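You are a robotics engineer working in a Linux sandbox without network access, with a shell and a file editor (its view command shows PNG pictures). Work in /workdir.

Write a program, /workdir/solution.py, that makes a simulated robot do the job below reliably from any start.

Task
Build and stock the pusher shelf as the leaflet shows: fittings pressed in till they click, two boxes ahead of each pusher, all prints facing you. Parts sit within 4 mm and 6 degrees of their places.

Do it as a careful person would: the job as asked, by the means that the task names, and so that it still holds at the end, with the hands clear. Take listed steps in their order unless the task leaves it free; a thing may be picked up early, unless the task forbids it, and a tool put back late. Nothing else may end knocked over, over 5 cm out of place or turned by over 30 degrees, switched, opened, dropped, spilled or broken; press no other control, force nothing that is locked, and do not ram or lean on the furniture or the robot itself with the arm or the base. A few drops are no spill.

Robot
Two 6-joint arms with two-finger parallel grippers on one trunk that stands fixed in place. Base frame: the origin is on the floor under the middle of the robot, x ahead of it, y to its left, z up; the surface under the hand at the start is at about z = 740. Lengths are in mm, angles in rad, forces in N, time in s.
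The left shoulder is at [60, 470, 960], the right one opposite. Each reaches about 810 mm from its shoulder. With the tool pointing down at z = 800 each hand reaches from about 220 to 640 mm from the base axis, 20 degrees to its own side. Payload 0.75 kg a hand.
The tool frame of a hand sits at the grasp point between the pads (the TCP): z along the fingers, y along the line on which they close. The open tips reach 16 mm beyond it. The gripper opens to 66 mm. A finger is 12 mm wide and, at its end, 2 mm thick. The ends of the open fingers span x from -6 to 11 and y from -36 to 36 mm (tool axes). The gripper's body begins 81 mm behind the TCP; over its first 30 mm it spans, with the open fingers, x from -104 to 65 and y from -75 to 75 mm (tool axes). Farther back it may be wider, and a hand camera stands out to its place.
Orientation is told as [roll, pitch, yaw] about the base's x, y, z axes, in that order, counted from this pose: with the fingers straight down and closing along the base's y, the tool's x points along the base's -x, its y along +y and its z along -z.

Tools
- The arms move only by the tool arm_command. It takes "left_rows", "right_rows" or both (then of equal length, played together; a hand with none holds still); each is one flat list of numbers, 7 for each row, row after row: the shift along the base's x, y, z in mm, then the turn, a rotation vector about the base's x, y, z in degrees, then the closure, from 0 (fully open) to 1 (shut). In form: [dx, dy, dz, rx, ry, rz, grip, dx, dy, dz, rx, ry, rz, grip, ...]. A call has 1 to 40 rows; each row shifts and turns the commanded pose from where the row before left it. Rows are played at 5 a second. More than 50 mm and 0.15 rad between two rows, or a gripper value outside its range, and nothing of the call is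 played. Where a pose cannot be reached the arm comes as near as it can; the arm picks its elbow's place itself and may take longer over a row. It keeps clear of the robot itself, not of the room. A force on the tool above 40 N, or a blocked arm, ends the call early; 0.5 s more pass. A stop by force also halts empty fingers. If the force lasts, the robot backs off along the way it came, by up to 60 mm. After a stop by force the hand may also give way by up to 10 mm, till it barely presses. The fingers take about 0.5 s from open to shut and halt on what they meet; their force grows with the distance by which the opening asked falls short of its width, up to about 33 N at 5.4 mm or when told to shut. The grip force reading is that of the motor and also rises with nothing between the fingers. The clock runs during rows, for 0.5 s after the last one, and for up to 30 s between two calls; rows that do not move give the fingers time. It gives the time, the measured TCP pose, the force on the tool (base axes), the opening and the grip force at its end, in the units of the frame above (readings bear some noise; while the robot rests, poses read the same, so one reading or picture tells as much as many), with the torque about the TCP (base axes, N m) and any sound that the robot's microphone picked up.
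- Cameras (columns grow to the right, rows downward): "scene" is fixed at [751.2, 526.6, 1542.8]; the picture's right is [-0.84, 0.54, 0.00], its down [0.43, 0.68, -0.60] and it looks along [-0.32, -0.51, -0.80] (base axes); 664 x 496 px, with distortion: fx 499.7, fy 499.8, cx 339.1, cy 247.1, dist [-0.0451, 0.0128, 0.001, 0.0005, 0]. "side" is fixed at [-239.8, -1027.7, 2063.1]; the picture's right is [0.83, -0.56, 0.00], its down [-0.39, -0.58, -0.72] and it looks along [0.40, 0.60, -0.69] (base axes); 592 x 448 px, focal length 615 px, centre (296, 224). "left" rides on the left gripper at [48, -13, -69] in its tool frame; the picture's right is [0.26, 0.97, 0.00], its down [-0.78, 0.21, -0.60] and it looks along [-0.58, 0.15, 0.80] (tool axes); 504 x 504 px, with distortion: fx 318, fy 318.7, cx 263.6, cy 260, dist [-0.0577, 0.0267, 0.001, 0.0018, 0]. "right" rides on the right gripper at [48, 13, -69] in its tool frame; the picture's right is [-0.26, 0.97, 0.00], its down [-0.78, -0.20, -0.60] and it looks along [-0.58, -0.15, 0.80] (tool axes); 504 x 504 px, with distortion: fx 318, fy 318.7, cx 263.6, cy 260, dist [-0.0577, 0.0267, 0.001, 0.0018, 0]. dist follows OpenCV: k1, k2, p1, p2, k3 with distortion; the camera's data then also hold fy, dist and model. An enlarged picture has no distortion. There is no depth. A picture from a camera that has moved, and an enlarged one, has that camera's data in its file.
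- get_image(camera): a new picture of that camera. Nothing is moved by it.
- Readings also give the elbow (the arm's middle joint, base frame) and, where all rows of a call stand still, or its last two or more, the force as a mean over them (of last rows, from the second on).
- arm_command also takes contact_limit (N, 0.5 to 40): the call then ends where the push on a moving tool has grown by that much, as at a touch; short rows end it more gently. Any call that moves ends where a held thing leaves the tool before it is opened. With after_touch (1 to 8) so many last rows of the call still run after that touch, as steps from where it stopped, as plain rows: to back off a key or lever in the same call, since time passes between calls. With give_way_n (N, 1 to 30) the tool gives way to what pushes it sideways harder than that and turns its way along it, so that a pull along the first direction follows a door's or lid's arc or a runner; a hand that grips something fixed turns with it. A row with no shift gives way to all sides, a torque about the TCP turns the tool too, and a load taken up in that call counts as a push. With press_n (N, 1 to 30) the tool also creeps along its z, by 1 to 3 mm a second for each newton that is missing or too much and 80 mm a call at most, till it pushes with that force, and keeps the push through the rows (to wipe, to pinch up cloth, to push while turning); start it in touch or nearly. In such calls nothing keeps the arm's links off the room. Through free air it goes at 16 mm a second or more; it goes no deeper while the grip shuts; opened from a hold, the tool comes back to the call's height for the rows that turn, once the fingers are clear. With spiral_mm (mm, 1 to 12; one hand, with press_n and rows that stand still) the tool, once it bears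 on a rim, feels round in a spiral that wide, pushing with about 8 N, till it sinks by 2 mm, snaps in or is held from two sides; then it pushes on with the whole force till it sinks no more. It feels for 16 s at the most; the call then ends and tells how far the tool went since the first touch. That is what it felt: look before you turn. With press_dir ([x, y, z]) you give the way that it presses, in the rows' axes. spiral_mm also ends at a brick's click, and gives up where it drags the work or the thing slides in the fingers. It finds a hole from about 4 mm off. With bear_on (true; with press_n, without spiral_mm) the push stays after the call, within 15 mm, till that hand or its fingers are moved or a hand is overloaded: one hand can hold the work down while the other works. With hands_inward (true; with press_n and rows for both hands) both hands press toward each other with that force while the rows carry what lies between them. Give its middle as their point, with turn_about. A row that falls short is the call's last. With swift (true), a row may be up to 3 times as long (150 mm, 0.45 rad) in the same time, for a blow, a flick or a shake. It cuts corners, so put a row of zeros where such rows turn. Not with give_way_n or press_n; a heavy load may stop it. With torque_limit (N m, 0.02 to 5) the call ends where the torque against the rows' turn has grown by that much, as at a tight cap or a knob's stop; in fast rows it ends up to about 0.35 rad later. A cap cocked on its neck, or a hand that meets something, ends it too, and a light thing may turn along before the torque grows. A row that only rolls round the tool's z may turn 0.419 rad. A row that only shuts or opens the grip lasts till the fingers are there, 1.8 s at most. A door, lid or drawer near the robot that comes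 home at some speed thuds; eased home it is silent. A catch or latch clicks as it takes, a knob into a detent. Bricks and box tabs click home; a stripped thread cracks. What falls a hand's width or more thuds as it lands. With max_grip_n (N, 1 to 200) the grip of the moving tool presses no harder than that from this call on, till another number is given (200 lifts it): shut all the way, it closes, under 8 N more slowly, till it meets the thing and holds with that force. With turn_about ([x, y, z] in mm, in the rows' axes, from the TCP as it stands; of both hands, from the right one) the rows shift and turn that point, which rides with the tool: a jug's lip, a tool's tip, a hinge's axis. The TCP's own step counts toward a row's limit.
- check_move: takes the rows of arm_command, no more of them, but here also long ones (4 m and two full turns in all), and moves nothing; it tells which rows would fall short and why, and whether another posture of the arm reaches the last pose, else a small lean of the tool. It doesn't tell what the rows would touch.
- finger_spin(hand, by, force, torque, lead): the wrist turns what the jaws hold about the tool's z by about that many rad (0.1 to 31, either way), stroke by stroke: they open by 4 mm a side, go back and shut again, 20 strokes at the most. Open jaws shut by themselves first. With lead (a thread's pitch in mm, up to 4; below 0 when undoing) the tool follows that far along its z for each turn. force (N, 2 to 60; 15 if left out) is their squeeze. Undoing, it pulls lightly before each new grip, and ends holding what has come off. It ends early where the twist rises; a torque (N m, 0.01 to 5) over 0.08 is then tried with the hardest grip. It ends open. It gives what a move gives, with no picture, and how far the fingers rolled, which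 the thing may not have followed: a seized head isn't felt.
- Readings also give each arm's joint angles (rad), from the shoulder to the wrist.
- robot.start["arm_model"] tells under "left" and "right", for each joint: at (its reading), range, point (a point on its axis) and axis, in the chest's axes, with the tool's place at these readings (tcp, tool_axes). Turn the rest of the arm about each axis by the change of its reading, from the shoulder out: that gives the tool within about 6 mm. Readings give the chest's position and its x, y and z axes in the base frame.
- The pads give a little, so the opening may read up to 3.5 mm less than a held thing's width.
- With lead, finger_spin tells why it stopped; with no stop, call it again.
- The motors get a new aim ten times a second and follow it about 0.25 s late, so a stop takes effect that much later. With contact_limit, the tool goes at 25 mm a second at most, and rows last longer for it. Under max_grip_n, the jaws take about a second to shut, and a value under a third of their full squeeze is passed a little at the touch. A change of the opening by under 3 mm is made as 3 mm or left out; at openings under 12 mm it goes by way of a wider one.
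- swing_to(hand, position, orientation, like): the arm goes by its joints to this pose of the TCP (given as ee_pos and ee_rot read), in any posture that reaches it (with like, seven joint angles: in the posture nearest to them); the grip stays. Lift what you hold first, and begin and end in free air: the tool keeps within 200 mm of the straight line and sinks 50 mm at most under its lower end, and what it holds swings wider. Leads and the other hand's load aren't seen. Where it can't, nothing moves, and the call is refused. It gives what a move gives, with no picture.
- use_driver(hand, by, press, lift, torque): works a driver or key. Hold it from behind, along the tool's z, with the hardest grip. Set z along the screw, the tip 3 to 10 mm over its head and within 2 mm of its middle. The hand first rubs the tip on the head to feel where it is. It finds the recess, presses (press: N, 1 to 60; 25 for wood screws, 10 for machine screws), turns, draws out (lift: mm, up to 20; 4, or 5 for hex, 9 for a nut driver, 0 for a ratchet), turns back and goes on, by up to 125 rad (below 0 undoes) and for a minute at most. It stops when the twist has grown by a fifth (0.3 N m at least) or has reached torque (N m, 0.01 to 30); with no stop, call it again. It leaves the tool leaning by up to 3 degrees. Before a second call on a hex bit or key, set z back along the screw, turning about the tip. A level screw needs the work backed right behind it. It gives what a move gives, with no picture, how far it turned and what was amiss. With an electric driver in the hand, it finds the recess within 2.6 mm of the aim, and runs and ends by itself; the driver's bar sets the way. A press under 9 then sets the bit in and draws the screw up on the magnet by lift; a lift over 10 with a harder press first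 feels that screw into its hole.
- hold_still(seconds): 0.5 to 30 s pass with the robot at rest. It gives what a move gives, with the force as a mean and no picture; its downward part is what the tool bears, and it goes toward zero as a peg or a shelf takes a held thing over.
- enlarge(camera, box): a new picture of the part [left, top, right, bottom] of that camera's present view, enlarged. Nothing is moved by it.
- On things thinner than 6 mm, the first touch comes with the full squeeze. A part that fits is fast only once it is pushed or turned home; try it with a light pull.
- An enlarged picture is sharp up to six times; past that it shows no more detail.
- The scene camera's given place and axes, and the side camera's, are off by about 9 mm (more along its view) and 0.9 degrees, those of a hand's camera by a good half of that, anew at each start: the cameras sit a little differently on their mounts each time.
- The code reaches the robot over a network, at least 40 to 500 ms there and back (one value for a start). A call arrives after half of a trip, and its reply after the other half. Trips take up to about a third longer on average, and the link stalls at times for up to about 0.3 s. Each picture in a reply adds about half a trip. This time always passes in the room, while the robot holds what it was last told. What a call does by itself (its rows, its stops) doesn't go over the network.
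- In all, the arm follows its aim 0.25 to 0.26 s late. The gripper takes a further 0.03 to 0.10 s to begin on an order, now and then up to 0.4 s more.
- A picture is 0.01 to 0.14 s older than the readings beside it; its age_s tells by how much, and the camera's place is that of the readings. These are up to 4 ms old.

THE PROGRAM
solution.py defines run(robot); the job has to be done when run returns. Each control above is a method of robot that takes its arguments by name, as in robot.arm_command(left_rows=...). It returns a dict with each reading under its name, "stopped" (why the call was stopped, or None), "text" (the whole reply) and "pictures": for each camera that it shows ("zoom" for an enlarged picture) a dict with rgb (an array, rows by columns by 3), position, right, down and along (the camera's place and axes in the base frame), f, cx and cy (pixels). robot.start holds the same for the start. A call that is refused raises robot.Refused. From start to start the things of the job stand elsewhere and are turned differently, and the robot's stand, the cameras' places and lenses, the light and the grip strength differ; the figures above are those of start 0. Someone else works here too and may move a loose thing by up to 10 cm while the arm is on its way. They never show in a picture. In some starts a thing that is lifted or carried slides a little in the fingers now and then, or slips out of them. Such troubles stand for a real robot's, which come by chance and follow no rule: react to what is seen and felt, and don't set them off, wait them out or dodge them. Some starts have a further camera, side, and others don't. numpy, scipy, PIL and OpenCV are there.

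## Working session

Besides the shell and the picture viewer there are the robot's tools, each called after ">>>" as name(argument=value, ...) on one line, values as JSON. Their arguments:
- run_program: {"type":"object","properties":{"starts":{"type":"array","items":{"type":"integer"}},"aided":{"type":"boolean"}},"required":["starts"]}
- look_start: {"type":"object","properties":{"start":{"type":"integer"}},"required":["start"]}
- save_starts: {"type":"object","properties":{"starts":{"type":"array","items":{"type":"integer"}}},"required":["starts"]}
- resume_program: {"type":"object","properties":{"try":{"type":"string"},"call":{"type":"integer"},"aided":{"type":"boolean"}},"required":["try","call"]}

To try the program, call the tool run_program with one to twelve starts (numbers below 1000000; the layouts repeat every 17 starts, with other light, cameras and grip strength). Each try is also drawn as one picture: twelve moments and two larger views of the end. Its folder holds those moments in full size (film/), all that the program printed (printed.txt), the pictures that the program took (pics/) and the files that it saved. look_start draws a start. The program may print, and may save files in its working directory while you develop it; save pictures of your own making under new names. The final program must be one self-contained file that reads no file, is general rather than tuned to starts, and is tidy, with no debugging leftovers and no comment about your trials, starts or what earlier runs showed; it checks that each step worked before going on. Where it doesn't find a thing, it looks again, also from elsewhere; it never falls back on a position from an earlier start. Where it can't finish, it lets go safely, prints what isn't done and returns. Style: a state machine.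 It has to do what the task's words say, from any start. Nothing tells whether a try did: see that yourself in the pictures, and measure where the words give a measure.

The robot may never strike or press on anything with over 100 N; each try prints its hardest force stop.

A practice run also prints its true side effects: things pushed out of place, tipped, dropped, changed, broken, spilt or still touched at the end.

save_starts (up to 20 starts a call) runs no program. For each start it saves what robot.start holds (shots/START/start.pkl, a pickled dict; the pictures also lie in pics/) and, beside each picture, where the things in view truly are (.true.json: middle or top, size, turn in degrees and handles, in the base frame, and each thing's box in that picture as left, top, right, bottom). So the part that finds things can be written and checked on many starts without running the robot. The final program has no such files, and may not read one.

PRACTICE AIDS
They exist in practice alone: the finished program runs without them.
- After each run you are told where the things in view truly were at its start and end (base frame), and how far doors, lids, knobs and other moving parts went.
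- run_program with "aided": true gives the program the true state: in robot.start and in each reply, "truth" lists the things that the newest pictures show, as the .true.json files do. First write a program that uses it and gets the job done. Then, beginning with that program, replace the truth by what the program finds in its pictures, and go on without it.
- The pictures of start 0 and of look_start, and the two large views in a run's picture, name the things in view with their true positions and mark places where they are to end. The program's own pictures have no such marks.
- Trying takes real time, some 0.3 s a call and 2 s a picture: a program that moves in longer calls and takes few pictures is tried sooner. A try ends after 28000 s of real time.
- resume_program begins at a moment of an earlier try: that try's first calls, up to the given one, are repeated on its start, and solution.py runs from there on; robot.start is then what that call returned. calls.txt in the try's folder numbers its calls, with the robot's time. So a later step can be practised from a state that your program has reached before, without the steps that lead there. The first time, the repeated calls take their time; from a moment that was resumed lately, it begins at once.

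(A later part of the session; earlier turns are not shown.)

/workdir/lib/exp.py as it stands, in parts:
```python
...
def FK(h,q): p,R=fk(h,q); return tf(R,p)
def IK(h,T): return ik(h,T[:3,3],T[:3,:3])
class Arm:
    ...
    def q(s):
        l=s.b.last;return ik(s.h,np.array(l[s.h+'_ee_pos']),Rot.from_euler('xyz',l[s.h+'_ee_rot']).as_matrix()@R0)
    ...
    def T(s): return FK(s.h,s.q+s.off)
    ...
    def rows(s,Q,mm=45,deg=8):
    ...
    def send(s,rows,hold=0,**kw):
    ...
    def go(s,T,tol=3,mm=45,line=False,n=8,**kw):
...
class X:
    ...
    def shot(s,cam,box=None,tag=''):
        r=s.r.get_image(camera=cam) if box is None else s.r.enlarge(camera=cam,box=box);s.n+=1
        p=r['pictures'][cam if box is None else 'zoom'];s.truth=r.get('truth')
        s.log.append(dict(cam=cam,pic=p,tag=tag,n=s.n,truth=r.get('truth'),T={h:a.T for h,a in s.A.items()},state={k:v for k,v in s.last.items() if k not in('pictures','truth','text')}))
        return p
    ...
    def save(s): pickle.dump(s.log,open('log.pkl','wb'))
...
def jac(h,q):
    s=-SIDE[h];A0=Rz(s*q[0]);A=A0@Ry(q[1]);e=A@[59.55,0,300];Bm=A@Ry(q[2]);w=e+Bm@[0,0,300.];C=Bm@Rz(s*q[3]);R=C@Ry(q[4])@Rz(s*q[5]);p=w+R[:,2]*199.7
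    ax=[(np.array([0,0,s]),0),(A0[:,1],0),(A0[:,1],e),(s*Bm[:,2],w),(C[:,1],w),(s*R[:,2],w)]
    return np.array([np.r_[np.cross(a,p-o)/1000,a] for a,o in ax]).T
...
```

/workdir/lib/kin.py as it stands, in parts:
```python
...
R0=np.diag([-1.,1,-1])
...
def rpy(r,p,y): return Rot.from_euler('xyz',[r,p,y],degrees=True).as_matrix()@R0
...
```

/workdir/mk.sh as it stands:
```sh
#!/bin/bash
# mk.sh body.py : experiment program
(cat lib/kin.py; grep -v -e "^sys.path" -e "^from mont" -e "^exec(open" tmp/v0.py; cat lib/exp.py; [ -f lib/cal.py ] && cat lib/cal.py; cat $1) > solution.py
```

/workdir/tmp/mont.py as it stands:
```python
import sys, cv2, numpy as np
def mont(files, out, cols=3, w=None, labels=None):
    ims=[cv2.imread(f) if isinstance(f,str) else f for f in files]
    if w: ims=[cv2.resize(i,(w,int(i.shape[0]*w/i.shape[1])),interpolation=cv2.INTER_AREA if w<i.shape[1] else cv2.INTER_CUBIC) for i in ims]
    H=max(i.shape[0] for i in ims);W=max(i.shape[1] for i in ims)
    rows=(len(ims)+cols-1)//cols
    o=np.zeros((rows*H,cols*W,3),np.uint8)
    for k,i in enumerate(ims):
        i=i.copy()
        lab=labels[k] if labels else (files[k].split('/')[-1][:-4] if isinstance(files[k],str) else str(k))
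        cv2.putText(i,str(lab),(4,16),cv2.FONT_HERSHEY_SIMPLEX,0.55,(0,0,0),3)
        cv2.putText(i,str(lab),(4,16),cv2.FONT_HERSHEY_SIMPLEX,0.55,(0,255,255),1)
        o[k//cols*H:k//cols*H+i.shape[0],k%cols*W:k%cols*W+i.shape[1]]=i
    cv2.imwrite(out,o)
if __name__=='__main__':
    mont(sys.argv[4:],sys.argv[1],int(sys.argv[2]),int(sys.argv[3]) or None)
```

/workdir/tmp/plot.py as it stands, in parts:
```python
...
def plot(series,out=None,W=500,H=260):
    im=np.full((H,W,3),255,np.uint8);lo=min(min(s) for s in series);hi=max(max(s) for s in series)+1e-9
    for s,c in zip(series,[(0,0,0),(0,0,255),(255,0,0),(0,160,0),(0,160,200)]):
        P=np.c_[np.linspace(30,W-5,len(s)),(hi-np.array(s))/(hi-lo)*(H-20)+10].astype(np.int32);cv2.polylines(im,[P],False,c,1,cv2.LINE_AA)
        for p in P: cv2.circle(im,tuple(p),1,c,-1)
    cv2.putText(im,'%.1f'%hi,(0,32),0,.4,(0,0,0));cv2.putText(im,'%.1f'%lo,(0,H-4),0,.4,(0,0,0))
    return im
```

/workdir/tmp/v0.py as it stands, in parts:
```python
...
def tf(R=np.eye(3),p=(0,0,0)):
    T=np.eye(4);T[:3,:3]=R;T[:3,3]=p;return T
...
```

View /workdir/tmp/a.png

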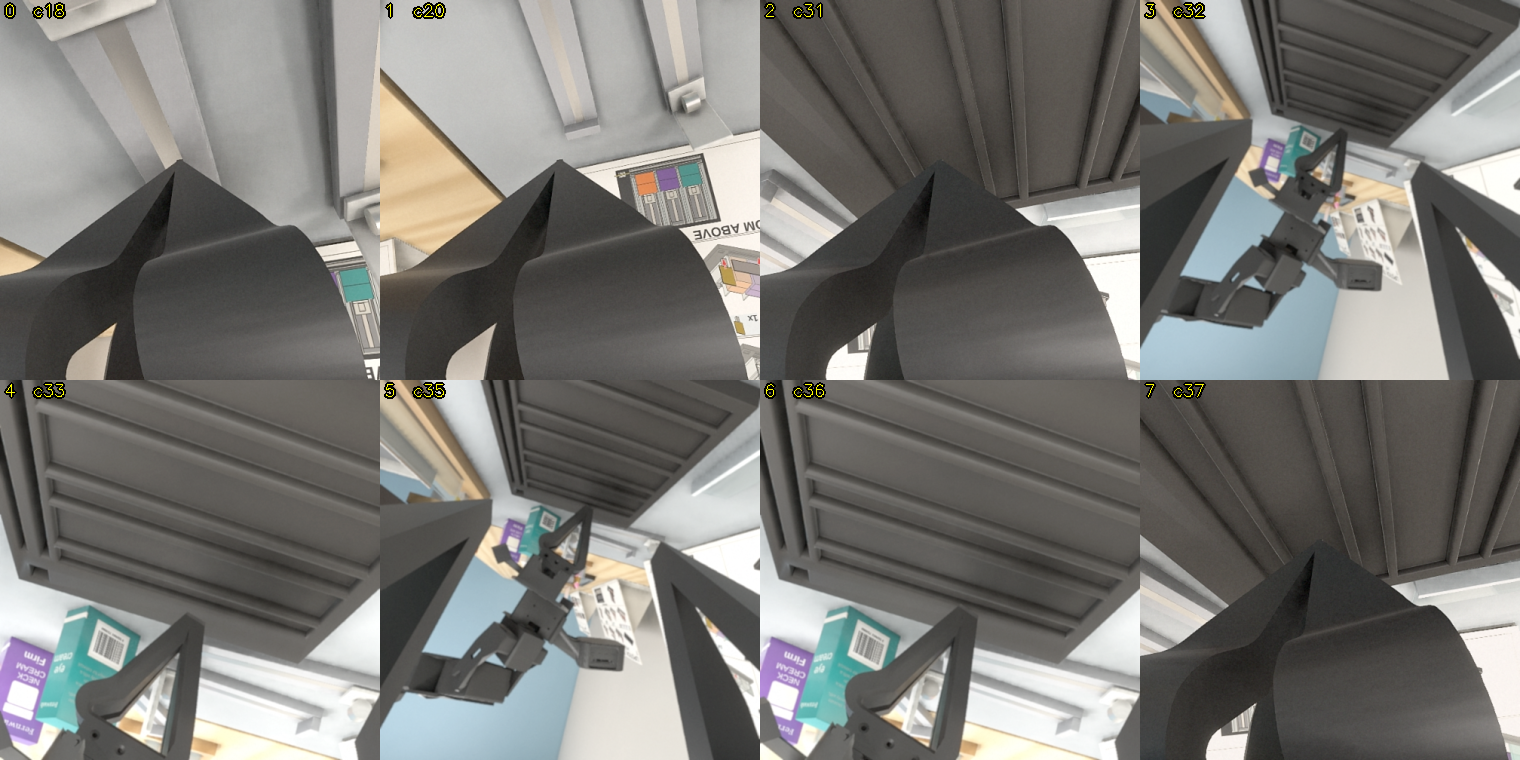

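```bash
cd /workdir; cat > tmp/st.py <<'E'
exec(open('/workdir/tmp/v0.py').read());exec(open('/workdir/lib/exp.py').read())
run=sys.argv[1];h='right'
L=[l for l in pickle.load(open(run+'/log.pkl','rb')) if l['tag']=='call' and l['h']==h]
st=pickle.load(open('shots/0/start.pkl','rb'))
P=lambda s:tf(Rot.from_euler('xyz',s[h+'_ee_rot']).as_matrix()@R0,s[h+'_ee_pos'])
C=P(st);q0=qc0=IK(h,C)
f=lambda v:' '.join('%5.0f'%x for x in v)
for l in L:
    for r in l['rows']:
        C=tf(Rot.from_rotvec(np.radians(r[3:6])).as_matrix()@C[:3,:3],C[:3,3]+r[:3])
    s=l['state'];q=IK(h,P(s));qc=IK(h,C);W=np.r_[s[h+'_contact_force'],s[h+'_torque']]
    tau=jac(h,q).T@W
    print('%2d %2d'%(l['n'],len(l['rows'])),'dc',f((qc-qc0)*1000),'| dq',f((q-q0)*1000),'| e',f((qc-q)*1000),'| t',f(-tau*10),' q4 %.2f'%q[4]);q0,qc0=q,qc
E
python3 tmp/st.py runs/012_start0
```

```text
 2  8 dc  -436   508  -204  -183  -537  -209 | dq  -436   501  -175  -169  -548  -212 | e    -0     7   -30   -13    10     2 | t     3    -2   -19    -2   -14    -1  q4 1.00
 3  2 dc    17   118    64   -35  -172    62 | dq    13   115    59   -44  -183    63 | e     3    10   -25    -4    21     1 | t    -5    10     8    -0     3     0  q4 0.82
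 4  2 dc   -20     8   -41    17    21   -29 | dq   -15     9   -30    17    22   -30 | e    -2     9   -36    -4    21     2 | t     5     0   -16     0   -11    -0  q4 0.84
 5  2 dc    18   -23    30   -12   -19    25 | dq    11    -1     5   -10   -10    20 | e     6   -14   -11    -5    12     8 | t    -2    -2    12     0     9     0  q4 0.83
 6  1 dc   -15    -1     5    11     0   -19 | dq    -7     0     9    12    -1   -15 | e    -2   -15   -16    -7    13     4 | t    -1     8    19     1    12    -0  q4 0.83
 7  2 dc    15     0   -26   -14     9    21 | dq     4    -1   -11    -7     9    10 | e     9   -13   -31   -14    14    15 | t     3    -9     2     1     4     0  q4 0.84
 8  7 dc    -1    54    35    -8   -58    11 | dq     2    20    30   -13   -59    14 | e     7    20   -26    -9    14    11 | t     0    10     8     1     3     0  q4 0.78
 9  2 dc   -12    18   -43    12    22   -18 | dq     1    20   -25     5    15    -5 | e    -6    18   -44    -2    21    -2 | t     2    -3   -17    -1   -11    -0  q4 0.79
10  2 dc    -3   -24    23     0   -12    -0 | dq    -5     1    -1     5   -10    -9 | e    -3    -7   -19    -8    18     6 | t     3     5    12     1     7    -0  q4 0.78
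11  2 dc    14    -3     4   -11    16    21 | dq     6    -2     5   -14    17    21 | e     5    -8   -20    -5    17     5 | t    -4     1    13     0    10     0  q4 0.80
12  3 dc   -15    -1   -22    15   -19   -25 | dq    -7    -1     0    17   -22   -22 | e    -3    -8   -42    -6    19     2 | t     2   -21   -14    -0    -4    -0  q4 0.78
13  2 dc    15    -1    -1   -14    21    21 | dq    10     0    -1   -17    14    20 | e     2   -10   -41    -3    25     4 | t     9   -16   -11     2    -3     0  q4 0.79
14  2 dc   -18    -1     0    16   -12   -22 | dq   -10    -1    -1     9    -8   -15 | e    -5   -10   -40     3    21    -4 | t    -1   -10     0    -0     3    -0  q4 0.78
15  3 dc    15    -2    20    -1    14    17 | dq     4    -1     8     8     8     5 | e     6   -11   -28    -6    27     8 | t    -3    -4    16     1    13     1  q4 0.79
16  3 dc    -0     2   -28   -13   -12   -15 | dq     2    -1   -19   -13     2    -4 | e     4    -9   -36    -6    14    -3 | t     3    -4    -6    -1    -3    -0  q4 0.79
17  1 dc     0     0     0     0     0     0 | dq    -0    -1    -1     2    -2    -3 | e     4    -8   -36    -8    16    -1 | t    -1   -14   -10    -1    -3    -1  q4 0.79
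19  8 dc   -11  -173   -93    47   284   -57 | dq    -4  -167   -93    42   279   -57 | e    -3   -14   -36    -4    21    -0 | t    -3   -17   -12    -2    -2    -1  q4 1.07
21  5 dc   365   237  -425   -59   228   226 | dq   364   209  -421   -53   226   217 | e    -2    14   -40    -9    23     8 | t     0   -13   -23    -2   -18     0  q4 1.30
22  7 dc   -21    89   164   -12  -234    54 | dq   -16    84   157   -20  -235    54 | e    -6    18   -33    -1    24     8 | t     1    10     8     1     2     0  q4 1.06
23  2 dc    19    13   -48    15    25   -17 | dq     9    11   -23    10    18    -2 | e     4    19   -59     5    31    -7 | t    -0    -3   -11    -1   -10    -1  q4 1.08
24  1 dc   -13     1    -4    -1   -12    -3 | dq    -3    -1    -4     2   -10    -5 | e    -6    21   -59     2    29    -5 | t     4    -2   -12    -0   -11    -0  q4 1.07
25  1 dc    10     2     0    -7    16    15 | dq    -0    -0     1    -5    11    11 | e     4    23   -59     0    34    -1 | t    11    -4   -15     2   -13     0  q4 1.08
26  1 dc     2     2    -1     8   -13   -21 | dq     3     7    -8     6    -2   -19 | e     3    18   -51     3    24    -3 | t     8    -5   -17     1   -15    -0  q4 1.08
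27  2 dc   -13   -27    29   -10    -2    23 | dq    -5    -2    24   -10   -13    19 | e    -5    -7   -45     2    35     1 | t    -1    -4    12     1    13     1  q4 1.06
28  2 dc    15    -0   -41    12    23   -22 | dq     7    -1   -39     9    34   -12 | e     3    -6   -48     6    24    -8 | t    -1   -12   -11    -2    -5    -1  q4 1.10
29  2 dc   -15    -6    49    -9   -34    17 | dq    -9     0    30    -1   -30     2 | e    -3   -12   -29    -3    20     6 | t    -3    -1    17     1    17     1  q4 1.07
30  2 dc    17    -1   -30    -2    18     1 | dq     9    -4    -3    -6     8     9 | e     5    -9   -56     2    30    -2 | t    -2   -13    -8    -1    -1     0  q4 1.08
34 12 dc     0    34    16    -6   -49    13 | dq     1     8    -3    -3   -39    10 | e     4    17   -38    -2    20     2 | t     1     4    -4    -0    -5     0  q4 1.04
```

```bash
cd /workdir; for r in 006 007 008 009; do echo == $r; ls runs/${r}_start13; sed -n '/^def run/,$p' runs/${r}_start13/solution.py; head -c 1200 runs/${r}_start13/printed.txt; done; cat tmp/plot.py
```

```text
== 006
calls.txt
film
film.png
log.pkl
pics
printed.txt
solution.py
def run(robot):
    b=B(robot)
    p,R=look('left',[380,-60,1010],330,-75,0)
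    q=ik('left',p,R); print(p,q)
    b.jmove('left',q)
    for yaw,g in ((15,0),(15,1),(105,1),(-75,1)):
        b.jmove('right',ik('right',np.array([380,-60,930.]),rpy(0,0,yaw)),g=g,hold=4)
        b.zoom('left',[380,-60,1030],150,'g')
        b.zoom('left',[380,-60,965],60,'g')
    b.save()
[ 328.9   180.95 1008.28] [ 0.53 -0.2   2.26  1.16  0.67 -1.58]
== 007
calls.txt
film
film.png
log.pkl
pics
printed.txt
solution.py
def run(robot):
    b=B(robot); h='right'
    b.jmove('left',ik('left',np.array([300,420,1050.]),rpy(0,0,0)))
    for p,R in (([470,-150,900],rpy(0,-10,0)),([350,-350,900],rpy(0,0,40))):
        q=ik(h,np.array(p,float),R); b.jmove(h,q)
        for k in range(3): b.jmove(h,q,hold=4)
        for sg in ([1,1,-1,1,1,1],[1,-1,-1,-1,1,-1]):
          for d in [1]*6+[-1]*12+[1]*6:
            q=q+np.array(sg)*d*np.array([.006,.006,.01,.012,.012,.012]); b.jmove(h,q,hold=1)
    b.save()
== 008
calls.txt
film
film.png
pics
printed.txt
solution.py
def run(robot):
    b=X(robot);R=b.A['right'];rng=np.random.default_rng(0)
    b.A['left'].go(tf(rpy(0,0,0),[300,420,1050.]))
    for p,Q in (([470,-150,900],rpy(0,-10,0)),([350,-350,900],rpy(0,0,40))):
        T=tf(Q,p);o=[]
        for k in range(10):
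            T1=T@twist(rng.normal(0,1,6)*[2,2,2,.01,.01,.01]*(1 if k%2 else 5))
            es=[]
            for i in range(6):
                R.step(IK('right',T1)-R.q,10 if k or i else 45);e=R.err(T1);es.append('%.1f/%.1f'%(np.linalg.norm(e[:3]),np.linalg.norm(e[3:])))
            print(*es)
5.2/0.5 2.9/0.4 5.0/1.3 3.2/0.6 1.2/0.6 6.1/1.1
0.8/0.2 1.2/0.4 1.4/0.1 2.6/0.6 2.2/0.3 1.6/0.5
0.9/0.3 3.6/0.2 2.3/0.3 1.3/0.3 2.3/0.6 2.1/0.3
2.6/0.5 4.0/0.9 5.2/0.9 4.9/0.6 1.6/0.5 2.4/0.6
2.2/0.2 6.4/0.5 2.3/0.4 1.2/0.4 2.0/0.8 2.4/0.6
2.6/0.5 1.5/0.6 3.7/0.3 1.8/0.2 2.3/0.3 2.7/0.5
1.7/0.5 5.2/0.9 3.3/0.7 2.9/0.7 0.9/0.5 1.7/0.5
0.8/0.4 1.0/0.3 1.4/0.2 2.4/0.3 2.0/0.2 1.8/0.6
1.6/0.3 1.0/0.3 1.6/0.5 1.2/0.4 1.7/0.5 1.5/0.5
1.3/0.3 4.4/0.1 1.6/0.4 1.0/0.4 2.4/0.2 1.1/0.3
7.6/0.9 2.9/0.6 1.4/0.5 1.0/0.7 1.0/0.4 0.7/0.3
2.0/0.4 1.4/0.3 2.9/0.3 1.9/0.5 0.1/0.4 1.4/0.4
1.6/0.2 0.9/0.1 2.7/0.2 2.4/0.6 1.6/0.6 0.6/0.5
1.6/0.5 1.2/0.3 2.2/0.3 1.9/0.2 2.0/0.6 3.1/0.6
3.7/0.6 0.6/0.4 1.4/0.5 1.0/0.6 2.9/0.5 2.5/0.3
5.6/0.7 2.1/0.7 1.1/0.9 1.6/0.6 2.0/0.3 2.0/0.3
3.5/0.3 1.5/0.2 1.5/0.3 2.5/0.3 2.4/0.5 2.2/0.4
3.5/0.5 1.5/0.4 2.4/0.4 1.6/0.3 1.1/0.5 1.8/0.6
3.4/0.6 1.7/0.7 1.7/0.4 2.3/0.4 3.2/0.5 2.6/0.4
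0.4/1.0 0.8/0.8 3.6/0.9 2.4/0.8 1.3/0.4 0.6/0.4
== 009
calls.txt
film
film.png
id.npy
pics
printed.txt
solution.py
def run(robot):
    b=X(robot);R=b.A['right'];rng=np.random.default_rng(0)
    b.A['left'].go(tf(rpy(0,0,0),[300,420,1050.]))
    R.go(tf(rpy(0,-10,0),[450,-180,850]),n=1);q0=R.q;c=q0.copy();out=[]
    d=np.array([1,1,-1,1,1,1])*0.0015
    for s in [0]*4+[1]*26+[0]*3+[-1]*30+[0]*3+[4]*10+[0]*3:
        R.send(R.rows([c,c+d*s]),2);c=c+d*s
        out.append(np.r_[c-q0,R.q-q0,np.delete(b.last['right_joint angles'],2)-q0,R.F,b.last['time']])
    np.save('id.npy',np.array(out))
import cv2,numpy as np
def plot(series,out=None,W=500,H=260):
    im=np.full((H,W,3),255,np.uint8);lo=min(min(s) for s in series);hi=max(max(s) for s in series)+1e-9
    for s,c in zip(series,[(0,0,0),(0,0,255),(255,0,0),(0,160,0),(0,160,200)]):
        P=np.c_[np.linspace(30,W-5,len(s)),(hi-np.array(s))/(hi-lo)*(H-20)+10].astype(np.int32);cv2.polylines(im,[P],False,c,1,cv2.LINE_AA)
        for p in P: cv2.circle(im,tuple(p),1,c,-1)
    cv2.putText(im,'%.1f'%hi,(0,32),0,.4,(0,0,0));cv2.putText(im,'%.1f'%lo,(0,H-4),0,.4,(0,0,0))
    return im
```

```bash
cd /workdir; python3 - <<'E'
import numpy as np,sys
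sys.path.insert(0,'tmp')
from plot import plot
from mont import mont
A=np.load('runs/009_start13/id.npy')
mont([plot([A[:,j]*1000,A[:,6+j]*1000]) for j in range(6)]+[plot([A[:,18+j] for j in range(3)])],'tmp/a.png',3,None,list('012345F'))
E
```

```text
(no output)
```

View /workdir/tmp/a.png

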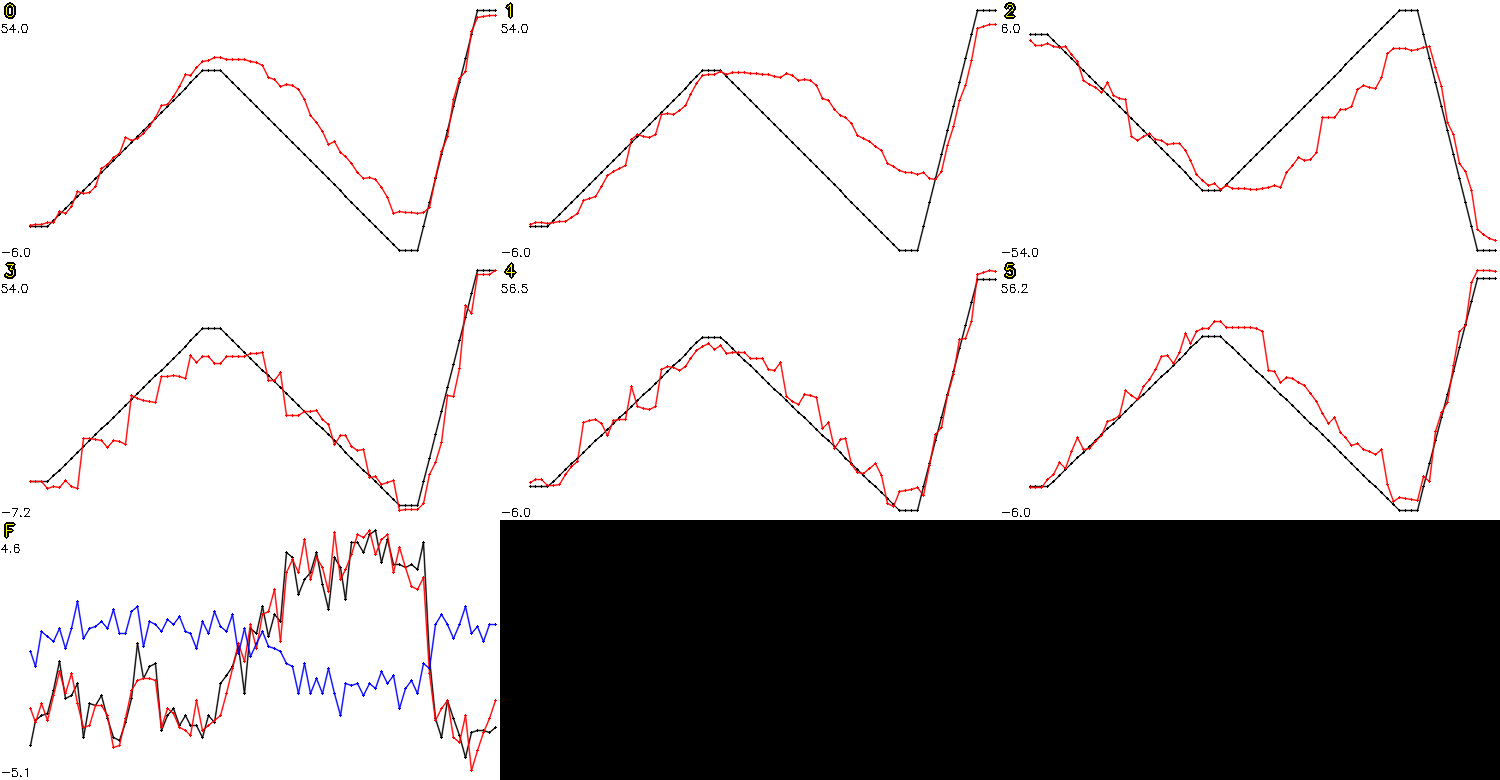

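```bash
cd /workdir; cat > tmp/e.py <<'E'
def run(robot):
    b=X(robot);R=b.A['right'];rng=np.random.default_rng(0)
    b.A['left'].go(tf(rpy(0,0,0),[300,420,1050.]),tol=20)
    R.go(tf(rpy(0,-10,0),[450,-180,850]),n=1);out=[]
    def do(row,n=1,tag=0):
        R.send([np.r_[row,0]]*n);out.append(np.r_[tag,np.array(row)*n,R.q,R.F])
    for k in range(25): do([1e-3,0,0,0,0,0],1,0)
    for k in range(40): do([0,0,-.7,0,0,0],1,1)
    for k in range(30): do([0,0,0,0,0,.1],1,2)
    for k in range(30): do([0,0,0,0,.1,0],1,3)
    for k in range(12):
        do([0,0,8,0,0,0],5,4);do([0,0,-8,0,0,0],5,5)
    np.save('id.npy',np.array(out))
E
./mk.sh tmp/e.py
```

```text
(no output)
```

>>> run_program(starts=[13])

```text
start 13: the program ran to its end; ended at 147 s after 152 calls; force stops 0; side effects: none; picture: runs/013_start13/film.png
truly, at the start (base frame, mm): pusher shelf deck middle [525.0, 28.0, 748.0], turned -90.0 degrees; eye cream box middle [394.0, 300.0, 781.0], turned -17.0 degrees; eye cream box middle [477.0, -146.0, 781.0], turned 49.0 degrees; neck cream box middle [330.0, 379.0, 781.0], turned -11.0 degrees; neck cream box middle [346.0, -163.0, 781.0], turned -122.0 degrees; hand cream box middle [400.0, 377.0, 781.0], turned 6.0 degrees; hand cream box middle [370.0, -253.0, 781.0], turned -92.0 degrees; price strip middle [286.0, 49.0, 764.0], turned -91.0 degrees; lane divider middle [592.0, 191.0, 762.0], turned -72.0 degrees; lane divider middle [347.0, 208.0, 745.0], turned 111.0 degrees; lane divider middle [517.0, 286.0, 762.0], turned -113.0 degrees; lane divider middle [722.0, 341.0, 745.0], turned -80.0 degrees; front fence middle [326.0, 48.0, 771.0], turned -91.0 degrees; pusher track middle [590.0, -153.0, 750.0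], turned 84.0 degrees; pusher track middle [578.0, -227.0, 750.0], turned -89.0 degrees; pusher track middle [473.0, -310.0, 750.0], turned -67.0 degrees
truly, at the end (base frame, mm): pusher shelf deck middle [525.0, 28.0, 748.0], turned -90.0 degrees; eye cream box middle [394.0, 300.0, 781.0], turned -17.0 degrees; eye cream box middle [477.0, -146.0, 781.0], turned 49.0 degrees; neck cream box middle [330.0, 379.0, 781.0], turned -11.0 degrees; neck cream box middle [346.0, -163.0, 781.0], turned -122.0 degrees; hand cream box middle [400.0, 377.0, 781.0], turned 6.0 degrees; hand cream box middle [370.0, -253.0, 781.0], turned -92.0 degrees; price strip middle [286.0, 49.0, 764.0], turned -91.0 degrees; lane divider middle [592.0, 191.0, 762.0], turned -72.0 degrees; lane divider middle [347.0, 208.0, 745.0], turned 111.0 degrees; lane divider middle [517.0, 286.0, 762.0], turned -113.0 degrees; lane divider middle [722.0, 341.0, 745.0], turned -80.0 degrees; front fence middle [326.0, 48.0, 771.0], turned -91.0 degrees; pusher track middle [590.0, -153.0, 750.0], turned 84.0 degrees; pusher track middle [578.0, -227.0, 750.0], turned -89.0 degrees; pusher track middle [473.0, -310.0, 750.0], turned -67.0 degrees
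```

```bash
cd /workdir; python3 - <<'E'
import numpy as np,sys,glob
exec(open('/workdir/tmp/v0.py').read());exec(open('/workdir/lib/exp.py').read())
from plot import plot
A=np.load(sorted(glob.glob('runs/*'))[-1]+'/id.npy')
Q=A[:,7:13];T=np.array([FK('right',q) for q in Q])
n=125
P=T[:,:3,3]-T[0,:3,3];E=np.array([Rot.from_matrix(t[:3,:3]@T[0,:3,:3].T).as_rotvec() for t in T])*1000
mont([plot([(Q[:n,j]-Q[0,j])*1000]) for j in range(6)]+[plot(list(P[:n].T)),plot(list(E[:n].T)),plot(list(A[:n,13:].T))],'tmp/a.png',3,None,list('012345PRF'))
print(np.c_[(Q[n+1::2]-Q[-1])*1000,P[n+1::2]-P[-1]].round(1))
E
```

```text
[[  4.4  -1.4   5.6  -1.   -8.8  -1.8  -1.3   1.6  -0.7]
 [  3.5  -1.3   7.8  -0.9 -11.2  -3.6  -1.3   1.1  -1.3]
 [  3.2  -1.7   4.3  -0.8  -7.2  -3.2  -0.8   1.3  -0.2]
 [  2.8  -2.1   6.6  -1.   -9.1  -2.3  -1.    0.9  -0.6]
 [  2.2  -1.2   4.5  -0.8  -8.   -3.2  -0.5   0.9  -0.5]
 [  2.    1.5   2.6  -0.4  -1.4  -1.5  -1.2   0.2  -1.4]
 [  1.4   3.3  -0.5   0.2  -2.9  -2.5  -0.2   0.8  -1.4]
 [  1.1   1.7  -0.4   0.3  -1.5  -3.   -0.2   0.6  -0.7]
 [  0.9   4.   -3.7  -0.9   0.3  -0.6   0.4   0.7  -0.9]
 [  0.3  -1.4   5.2  -0.   -4.   -1.4  -0.8  -0.4  -0.7]
 [ -0.2   2.9  -2.6   1.   -1.   -0.8   0.5   0.5  -0.7]
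 [  0.    0.    0.    0.    0.    0.    0.    0.    0. ]]
```

View /workdir/tmp/a.png

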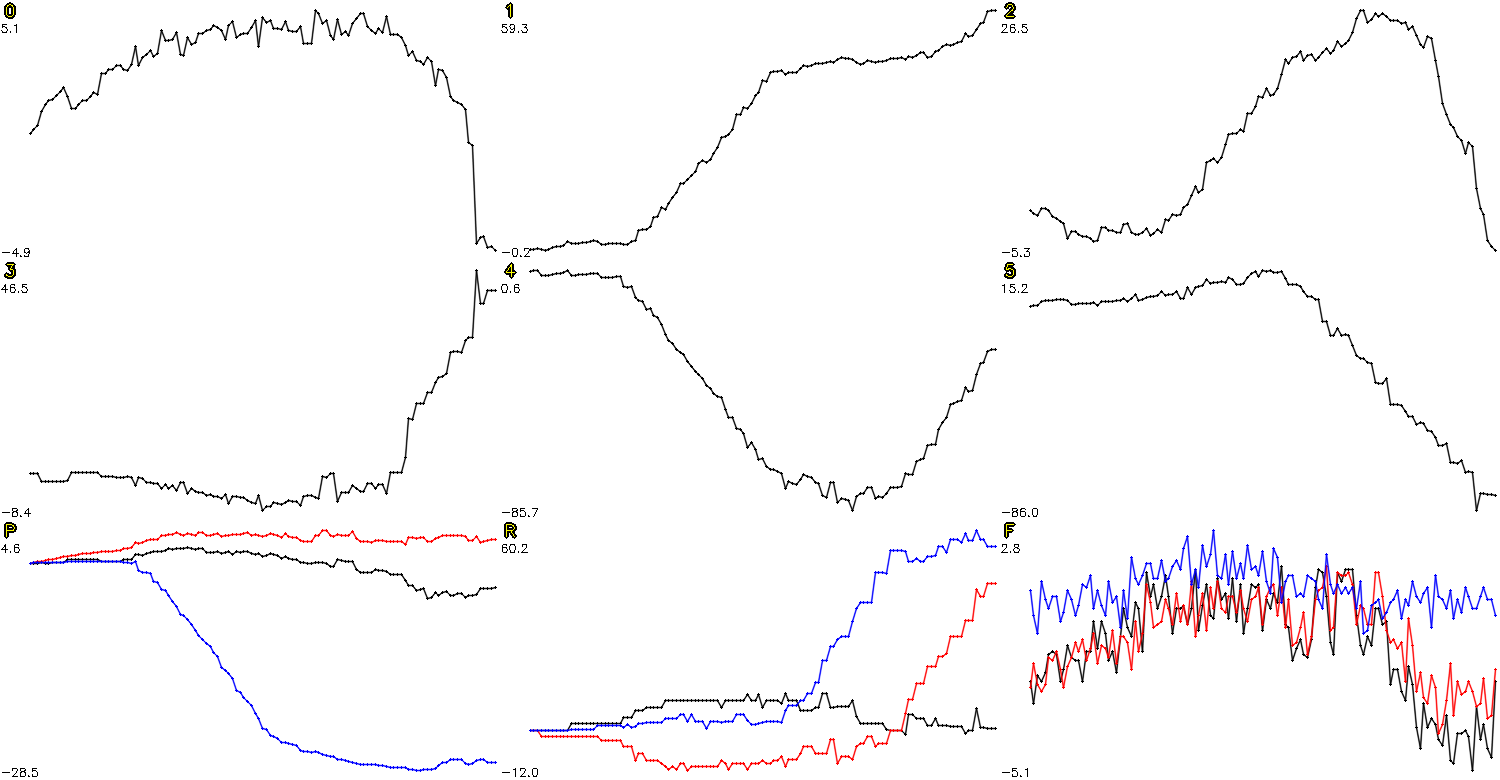

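```bash
cd /workdir; python3 - <<'E'
import numpy as np,sys,glob
exec(open('/workdir/tmp/v0.py').read());exec(open('/workdir/lib/exp.py').read())
A=np.load('runs/013_start13/id.npy')
Q=A[:,7:13];T=np.array([FK('right',q) for q in Q])
f=lambda v:' '.join('%5.1f'%x for x in v)
C=T[0].copy()
Qc=[]
for r in A[:,1:7]:
    C=tf(Rot.from_rotvec(np.radians(r[3:6])).as_matrix()@C[:3,:3],C[:3,3]+r[:3]);Qc.append(IK('right',C))
Qc=np.array(Qc)
for i in range(64,125): print(i,f(Rot.from_matrix(T[i,:3,:3]@R0).as_euler('xyz')*1000),'|',f((Q[i]-Q[i-1])*1000),'|',f((Qc[i]-Q[i])*1000),'|',f(A[i,13:]))
print((Qc[90]-Qc[89])*1000,(Qc[120]-Qc[119])*1000)
E
```

```text
64   7.0 -181.0   5.0 |   0.1   2.2  -0.9  -0.2  -1.3   0.3 |  -4.7   4.6   7.3  -0.1   1.2  -2.3 |   0.2   0.9   0.7
65   7.0 -180.0   5.0 |  -0.3   0.3   0.1   0.9   0.3  -0.8 |  -4.5   4.1   7.5  -0.8   0.6  -3.4 |   0.7   1.0   2.2
66   7.0 -180.0   5.0 |  -0.0  -0.0   0.9  -0.1  -0.8   0.1 |  -4.6   4.1   6.8  -0.4   1.1  -5.5 |   0.4   0.0   1.9
67   6.0 -179.0   5.0 |  -0.0   0.2   1.8  -0.3  -0.6   0.4 |  -4.6   3.7   5.2   0.2   1.4  -7.9 |   1.6   0.9   0.4
68   9.0 -182.0   8.0 |   0.3  -0.8   1.9   0.4  -5.7  -2.8 |  -5.1   4.4   3.4   0.0   6.8  -7.1 |  -0.3  -0.4   1.1
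69   7.0 -180.0  10.0 |  -0.4   0.3  -0.5   0.4   2.7  -2.6 |  -4.8   4.0   4.1  -0.1   3.8  -6.5 |  -0.4   0.5   1.3
70   7.0 -180.0  10.0 |  -0.0  -0.0   0.9  -0.1  -0.8   0.1 |  -4.9   3.9   3.5   0.3   4.3  -8.6 |  -1.5  -1.0   1.3
71   7.0 -180.0  10.0 |   0.0   0.2   0.1  -0.0  -0.2   0.0 |  -5.0   3.6   3.6   0.6   4.2 -10.6 |  -1.1  -0.9   0.6
72   4.0 -178.0  12.0 |   0.2   0.9   0.8  -0.9   1.6  -1.0 |  -5.3   2.6   3.0   1.8   2.3 -11.7 |  -0.8  -0.4   0.7
73   4.0 -176.0  12.0 |  -0.7   0.7  -1.2   2.0   1.8  -2.0 |  -4.7   1.8   4.4   0.1   0.2 -11.6 |  -1.3   0.1   0.6
74   4.0 -176.0  14.0 |   0.0  -0.2   0.7   0.3  -0.8  -2.1 |  -4.8   1.8   3.9   0.1   0.6 -11.5 |  -1.4  -1.3   1.3
75   4.0 -176.0  14.0 |   0.0   0.2   0.1  -0.0  -0.2   0.0 |  -4.9   1.5   4.1   0.4   0.6 -13.6 |  -0.8  -0.7   1.2
76   5.0 -178.0  17.0 |   1.4   0.4  -0.8  -0.5  -1.9  -1.3 |  -6.4   1.0   5.1   1.3   2.2 -14.3 |   0.9   0.5   1.1
77   5.0 -178.0  17.0 |  -0.2   0.0   0.4  -0.0  -0.4  -0.1 |  -6.3   0.9   4.9   1.6   2.3 -16.2 |   1.5   0.8   0.5
78   9.0 -178.0  23.0 |  -0.4   0.1   0.7   4.9  -4.3  -9.4 |  -6.0   0.8   4.3  -3.0   6.2  -8.8 |   1.4   0.9   0.2
79   9.0 -178.0  23.0 |   0.1   0.1   0.5  -0.1  -0.7   0.3 |  -6.3   0.5   4.0  -2.6   6.6 -11.0 |   0.6   1.6   2.0
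80   5.0 -174.0  28.0 |  -0.6   0.2  -0.6   0.8   5.4  -6.1 |  -5.7   0.2   4.8  -3.1   0.9  -7.0 |  -0.9  -0.5   1.0
81   5.0 -174.0  28.0 |  -0.2  -0.2   0.3   0.0  -0.2  -0.2 |  -5.6   0.3   4.7  -2.8   0.8  -8.8 |  -1.3  -0.4   0.7
82   5.0 -181.0  30.0 |   0.8   0.7   1.3  -6.3  -7.2   3.2 |  -6.6  -0.5   3.6   3.8   7.7 -14.0 |   1.4   1.4   1.0
83   5.0 -179.0  31.0 |  -0.6   0.5  -0.7   2.1   1.5  -3.0 |  -6.1  -1.1   4.5   2.0   5.8 -13.0 |   1.1   1.3   0.7
84   5.0 -179.0  31.0 |   0.1  -0.0   0.5  -0.1  -0.4   0.2 |  -6.3  -1.2   4.2   2.4   6.0 -15.2 |   1.5   1.3   0.9
85   5.0 -179.0  31.0 |  -0.2   0.0   0.4  -0.0  -0.4  -0.1 |  -6.2  -1.3   4.0   2.7   6.1 -17.1 |   1.5   1.4   0.7
86   7.0 -180.0  35.0 |   0.5  -0.2   1.0   1.6  -3.2  -4.5 |  -6.8  -1.1   3.2   1.4   9.0 -14.7 |   1.5   1.0   0.9
87   2.0 -176.0  40.0 |   0.2  -0.9   1.9  -0.6   4.8  -4.2 |  -7.1  -0.3   1.5   2.3   3.9 -12.5 |   0.0  -0.3   0.2
88  -0.0 -175.0  42.0 |   0.2  -0.5   1.1  -0.8   1.2  -1.2 |  -7.4   0.0   0.6   3.4   2.4 -13.3 |  -1.0   0.3   1.1
89   0.0 -175.0  42.0 |   0.0   0.2   0.1  -0.0  -0.2   0.0 |  -7.5  -0.3   0.8   3.7   2.3 -15.4 |  -1.3   0.2  -0.6
90   0.0 -173.0  42.0 |  -0.5   0.7  -1.6   2.0   2.3  -1.9 |  -7.1  -1.1   2.6   2.1  -0.3 -15.5 |  -0.7  -0.3  -0.5
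91   0.0 -173.0  42.0 |  -0.2  -0.2   0.3   0.0  -0.2  -0.2 |  -7.1  -1.0   2.4   2.3  -0.4 -17.3 |  -1.0  -0.3   0.3
92  -0.0 -176.0  51.0 |  -0.1  -0.2   0.8  -1.2  -3.9  -8.2 |  -7.0  -0.9   1.8   3.8   3.2 -11.2 |   0.2   1.4   0.4
93   0.0 -175.0  51.0 |   0.2   0.3  -0.3   0.8   0.8  -0.4 |  -7.3  -1.3   2.3   3.3   2.1 -12.8 |   0.2   1.4   0.5
94   0.0 -175.0  51.0 |  -0.2  -0.2   0.3   0.0  -0.2  -0.2 |  -7.3  -1.2   2.1   3.6   2.0 -14.7 |  -0.3   0.6  -0.1
95  -2.0 -175.0  51.0 |   0.7   0.5  -0.4  -2.1   1.4   2.0 |  -8.4  -1.1   1.2   7.4   2.6 -18.4 |  -0.2  -0.5   0.1
96  -2.0 -171.0  58.0 |  -0.7   0.4  -0.5   4.8   2.2 -10.8 |  -8.1  -0.8   0.3   4.4   2.3  -9.3 |  -2.3  -0.9   0.4
97  -2.0 -171.0  58.0 |   0.0   0.0   0.0   0.0   0.0   0.0 |  -8.6  -0.2  -1.1   6.1   4.3 -11.0 |  -1.8  -0.8   0.5
98  -2.0 -171.0  58.0 |   0.0   0.0   0.0   0.0   0.0   0.0 |  -9.1   0.4  -2.5   7.9   6.3 -12.6 |  -1.8  -1.1   0.8
99  -2.0 -171.0  58.0 |  -0.1   0.2  -0.4   0.0   0.2  -0.2 |  -9.4   0.9  -3.5   9.6   8.1 -14.1 |  -2.5  -0.9  -0.1
100  -3.0 -166.0  58.0 |  -0.3  -0.4   0.1   3.4   4.7  -2.6 |  -9.5   1.9  -5.0   7.8   5.3 -13.1 |  -2.8  -2.2   0.5
101   3.0 -162.0  54.0 |  -0.4   0.6  -0.8   8.9  -0.3  -2.2 |  -9.6   1.9  -5.6   0.7   7.6 -12.5 |  -1.7  -0.1   0.3
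102   3.0 -162.0  54.0 |   0.1  -0.2   0.4  -0.0  -0.2   0.2 | -10.2   2.8  -7.3   2.5   9.7 -14.3 |  -2.3  -1.0   1.1
103   2.0 -157.0  55.0 |  -0.3   0.5  -1.2   3.6   5.0  -3.7 | -10.4   2.9  -7.6   0.6   6.7 -12.3 |  -3.7  -2.5   0.6
104   2.0 -157.0  54.0 |  -0.1   0.7  -1.2  -0.1   0.6   0.9 | -10.8   2.9  -7.8   2.4   8.1 -14.8 |  -4.4  -1.9   0.4
105   2.0 -157.0  54.0 |  -0.1   0.0  -0.5   0.1   0.4  -0.2 | -11.1   3.5  -8.7   4.0   9.6 -16.2 |  -2.9  -2.7   0.7
106   0.0 -152.0  56.0 |   0.3  -1.2   1.6   2.5   4.6  -3.3 | -11.9   5.4 -11.7   3.2   7.1 -14.5 |  -3.7  -2.9   0.9
107  -0.0 -152.0  56.0 |  -0.1   0.2  -0.4   0.0   0.2  -0.2 | -12.2   5.8 -12.7   4.8   8.9 -15.9 |  -3.4  -2.0  -0.4
108   2.0 -152.0  56.0 |  -1.0   1.4  -2.9   2.3   0.1  -2.6 | -11.7   5.1 -11.2   4.2  10.7 -14.9 |  -3.6  -2.4   1.3
109  -0.0 -149.0  59.0 |   0.6   0.1  -2.1   1.1   5.3  -3.2 | -12.8   5.7 -10.5   4.8   7.4 -13.3 |  -4.1  -3.9   0.6
110  -0.0 -149.0  59.0 |  -0.0   1.1  -3.5   0.2   2.5  -0.4 | -13.2   5.3  -8.4   6.2   6.9 -14.4 |  -4.3  -3.6   0.5
111  -0.0 -148.0  57.0 |  -0.3   0.5  -1.5   0.7   1.9   1.2 | -13.4   5.4  -8.4   7.2   7.0 -17.2 |  -3.3  -2.8   0.2
112  -0.0 -143.0  61.0 |  -0.8  -0.2  -1.3   5.0   4.9  -8.0 | -13.1   6.3  -8.4   3.9   4.1 -10.7 |  -4.8  -1.6   0.8
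113  -0.0 -143.0  61.0 |  -0.1   0.2  -0.4   0.0   0.2  -0.2 | -13.4   6.8  -9.5   5.5   5.9 -12.0 |  -4.9  -3.3  -0.1
114  -0.0 -143.0  61.0 |  -0.1   0.4  -1.2   0.1   0.7  -0.2 | -13.7   7.0  -9.7   7.0   7.2 -13.3 |  -3.9  -2.2   0.5
115   0.0 -143.0  60.0 |  -0.1   0.3  -0.5  -0.1   0.3   1.0 | -14.1   7.4 -10.6   8.7   8.9 -15.8 |  -3.9  -2.6   0.1
116  -2.0 -138.0  63.0 |  -0.2   1.9  -1.7   2.5   4.6  -4.8 | -14.4   6.2 -10.3   7.8   6.3 -12.5 |  -3.8  -2.5   0.9
117  -1.0 -138.0  61.0 |  -1.4  -0.5   1.3   0.8  -1.4   0.2 | -13.5   7.4 -13.1   8.6   9.7 -14.2 |  -4.0  -2.2   0.6
118  -1.0 -138.0  61.0 |  -0.1   0.0  -0.5   0.1   0.4  -0.2 | -13.8   8.0 -14.1  10.1  11.3 -15.5 |  -5.1  -2.5   0.2
119   6.0 -129.0  63.0 |  -4.1   1.6  -5.5  15.4   5.9 -15.9 | -10.2   7.1 -10.0  -3.6   7.3  -1.1 |  -3.0  -3.0   0.2
120   0.0 -131.0  61.0 |   0.3   1.4  -2.7  -7.8   3.7   7.0 | -10.9   6.4  -8.7   5.7   5.6  -9.5 |  -4.1  -2.9   0.6
121  -0.0 -131.0  61.0 |   0.0   0.4  -0.7   0.0   0.3  -0.0 | -11.4   6.7  -9.4   7.3   7.3 -11.0 |  -3.6  -2.1   0.9
122   0.0 -127.0  59.0 |  -0.4   2.6  -3.5   3.1   4.2  -0.4 | -11.4   4.8  -7.3   5.8   5.1 -12.0 |  -4.4  -3.4   0.5
123  -0.0 -127.0  59.0 |   0.0   0.2  -0.8   0.0   0.6  -0.0 | -11.9   5.3  -7.9   7.3   6.6 -13.4 |  -4.7  -3.3   0.5
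124   0.0 -127.0  59.0 |  -0.1   0.2  -0.4   0.0   0.2  -0.2 | -12.2   5.7  -9.0   8.8   8.4 -14.7 |  -2.2  -1.8   0.0
[-0.1  -0.1   0.18  0.3  -0.29 -2.01] [-0.46  0.68 -1.43  1.59  2.01 -1.48]
```

```bash
cd /workdir; python3 - <<'E'
import numpy as np,sys
sys.path.insert(0,'tmp')
from plot import plot
from mont import mont
A=np.load('runs/009_start13/id.npy')
mont([plot([A[:,j]*1000,A[:,6+j]*1000,A[:,12+j]*1000]) for j in range(6)],'tmp/a.png',3,None,list('012345F'))
E
```

```text
(no output)
```

View /workdir/tmp/a.png

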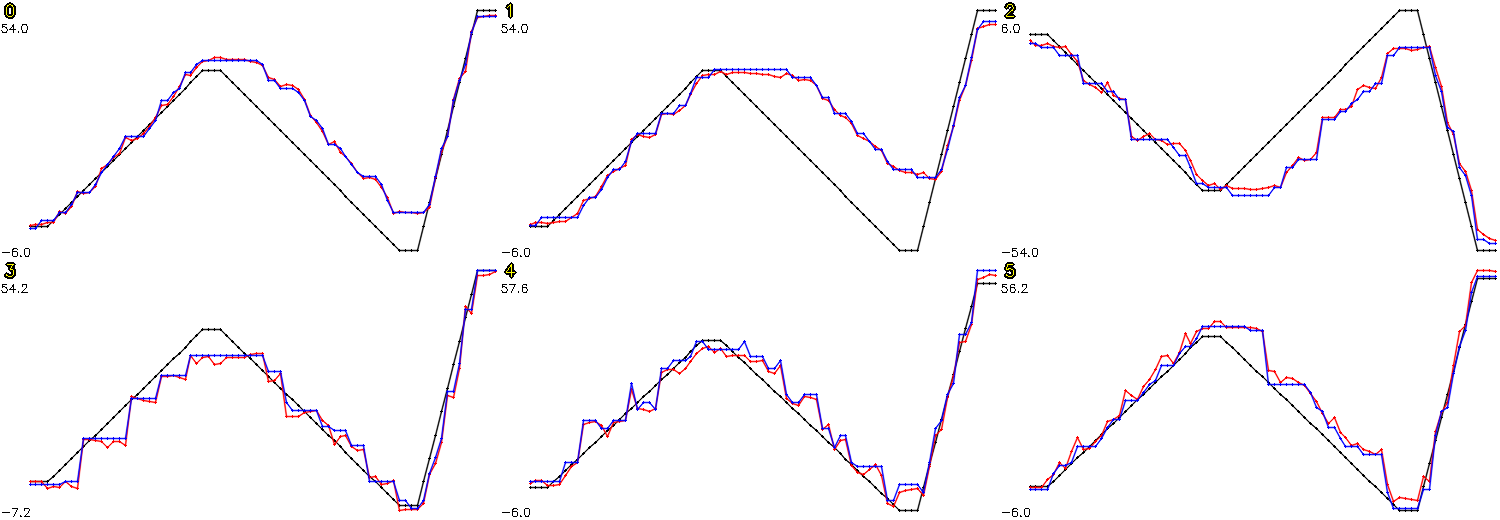

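```bash
cd /workdir; cat > tmp/e.py <<'E'
def run(robot):
    b=X(robot);R=b.A['right'];rng=np.random.default_rng(0)
    b.A['left'].go(tf(rpy(0,0,0),[300,420,1050.]),tol=20)
    R.go(tf(rpy(0,-10,0),[450,-180,880]),n=1);out=[];c=R.q;pics=[]
    for j,n in ((5,24),(3,30),(4,24),(2,30)):
        for k in range(n):
            d=np.eye(6)[j]*(0.0015 if k else 0.03)
            R.send(R.rows([c,c+d]));c=c+d
            out.append(np.r_[j,R.q,np.delete(b.last['right_joint angles'],2)])
            if j==3: b.shot('right',[200,20,300,120])
    np.save('id.npy',np.array(out));b.save()
E
./mk.sh tmp/e.py
```

```text
(no output)
```

>>> run_program(starts=[13])

```text
start 13: the program ran to its end; ended at 99 s after 141 calls; force stops 0; side effects: none; picture: runs/014_start13/film.png
truly, at the start (base frame, mm): pusher shelf deck middle [525.0, 28.0, 748.0], turned -90.0 degrees; eye cream box middle [394.0, 300.0, 781.0], turned -17.0 degrees; eye cream box middle [477.0, -146.0, 781.0], turned 49.0 degrees; neck cream box middle [330.0, 379.0, 781.0], turned -11.0 degrees; neck cream box middle [346.0, -163.0, 781.0], turned -122.0 degrees; hand cream box middle [400.0, 377.0, 781.0], turned 6.0 degrees; hand cream box middle [370.0, -253.0, 781.0], turned -92.0 degrees; price strip middle [286.0, 49.0, 764.0], turned -91.0 degrees; lane divider middle [592.0, 191.0, 762.0], turned -72.0 degrees; lane divider middle [347.0, 208.0, 745.0], turned 111.0 degrees; lane divider middle [517.0, 286.0, 762.0], turned -113.0 degrees; lane divider middle [722.0, 341.0, 745.0], turned -80.0 degrees; front fence middle [326.0, 48.0, 771.0], turned -91.0 degrees; pusher track middle [590.0, -153.0, 750.0], turned 84.0 degrees; pusher track middle [578.0, -227.0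, 750.0], turned -89.0 degrees; pusher track middle [473.0, -310.0, 750.0], turned -67.0 degrees
truly, at the end (base frame, mm): pusher shelf deck middle [525.0, 28.0, 748.0], turned -90.0 degrees; eye cream box middle [394.0, 300.0, 781.0], turned -17.0 degrees; eye cream box middle [477.0, -146.0, 781.0], turned 49.0 degrees; neck cream box middle [330.0, 379.0, 781.0], turned -11.0 degrees; neck cream box middle [346.0, -163.0, 781.0], turned -122.0 degrees; hand cream box middle [400.0, 377.0, 781.0], turned 6.0 degrees; hand cream box middle [370.0, -253.0, 781.0], turned -92.0 degrees; price strip middle [286.0, 49.0, 764.0], turned -91.0 degrees; lane divider middle [592.0, 191.0, 762.0], turned -72.0 degrees; lane divider middle [347.0, 208.0, 745.0], turned 111.0 degrees; lane divider middle [517.0, 286.0, 762.0], turned -113.0 degrees; lane divider middle [722.0, 341.0, 745.0], turned -80.0 degrees; front fence middle [326.0, 48.0, 771.0], turned -91.0 degrees; pusher track middle [590.0, -153.0, 750.0], turned 84.0 degrees; pusher track middle [578.0, -227.0, 750.0], turned -89.0 degrees; pusher track middle [473.0, -310.0, 750.0], turned -67.0 degrees
```

```bash
cd /workdir; python3 - <<'E'
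import numpy as np,sys,glob
exec(open('/workdir/tmp/v0.py').read());exec(open('/workdir/lib/exp.py').read())
from plot import plot
run=sorted(glob.glob('runs/*'))[-1]
A=np.load(run+'/id.npy')
ims=[]
for j in (5,3,4,2):
    a=A[A[:,0]==j];d=(a[:,7:]-a[0,7:])*1000
    ims.append(plot([d[:,5],d[:,3],d[:,4],d[:,2],d[:,0]]))
P=[l for l in pickle.load(open(run+'/log.pkl','rb')) if 'pic' in l]
g=[cv2.cvtColor(l['pic']['rgb'],cv2.COLOR_RGB2GRAY).astype(np.float32) for l in P]
win=cv2.createHanningWindow(g[0].shape,cv2.CV_32F)
s=np.array([cv2.phaseCorrelate(cv2.GaussianBlur(a,(0,0),2),cv2.GaussianBlur(b,(0,0),2),win)[0] for a,b in zip(g,g[1:])])
ims.append(plot(list((np.cumsum(s,0)/P[0]['pic']['f']*1000).T)))
ims.append(cv2.resize(P[0]['pic']['rgb'],(260,260)))
mont(ims,'tmp/a.png',3,None,['j5','j3','j4','j2','img',''])
E
```

```text
(no output)
```

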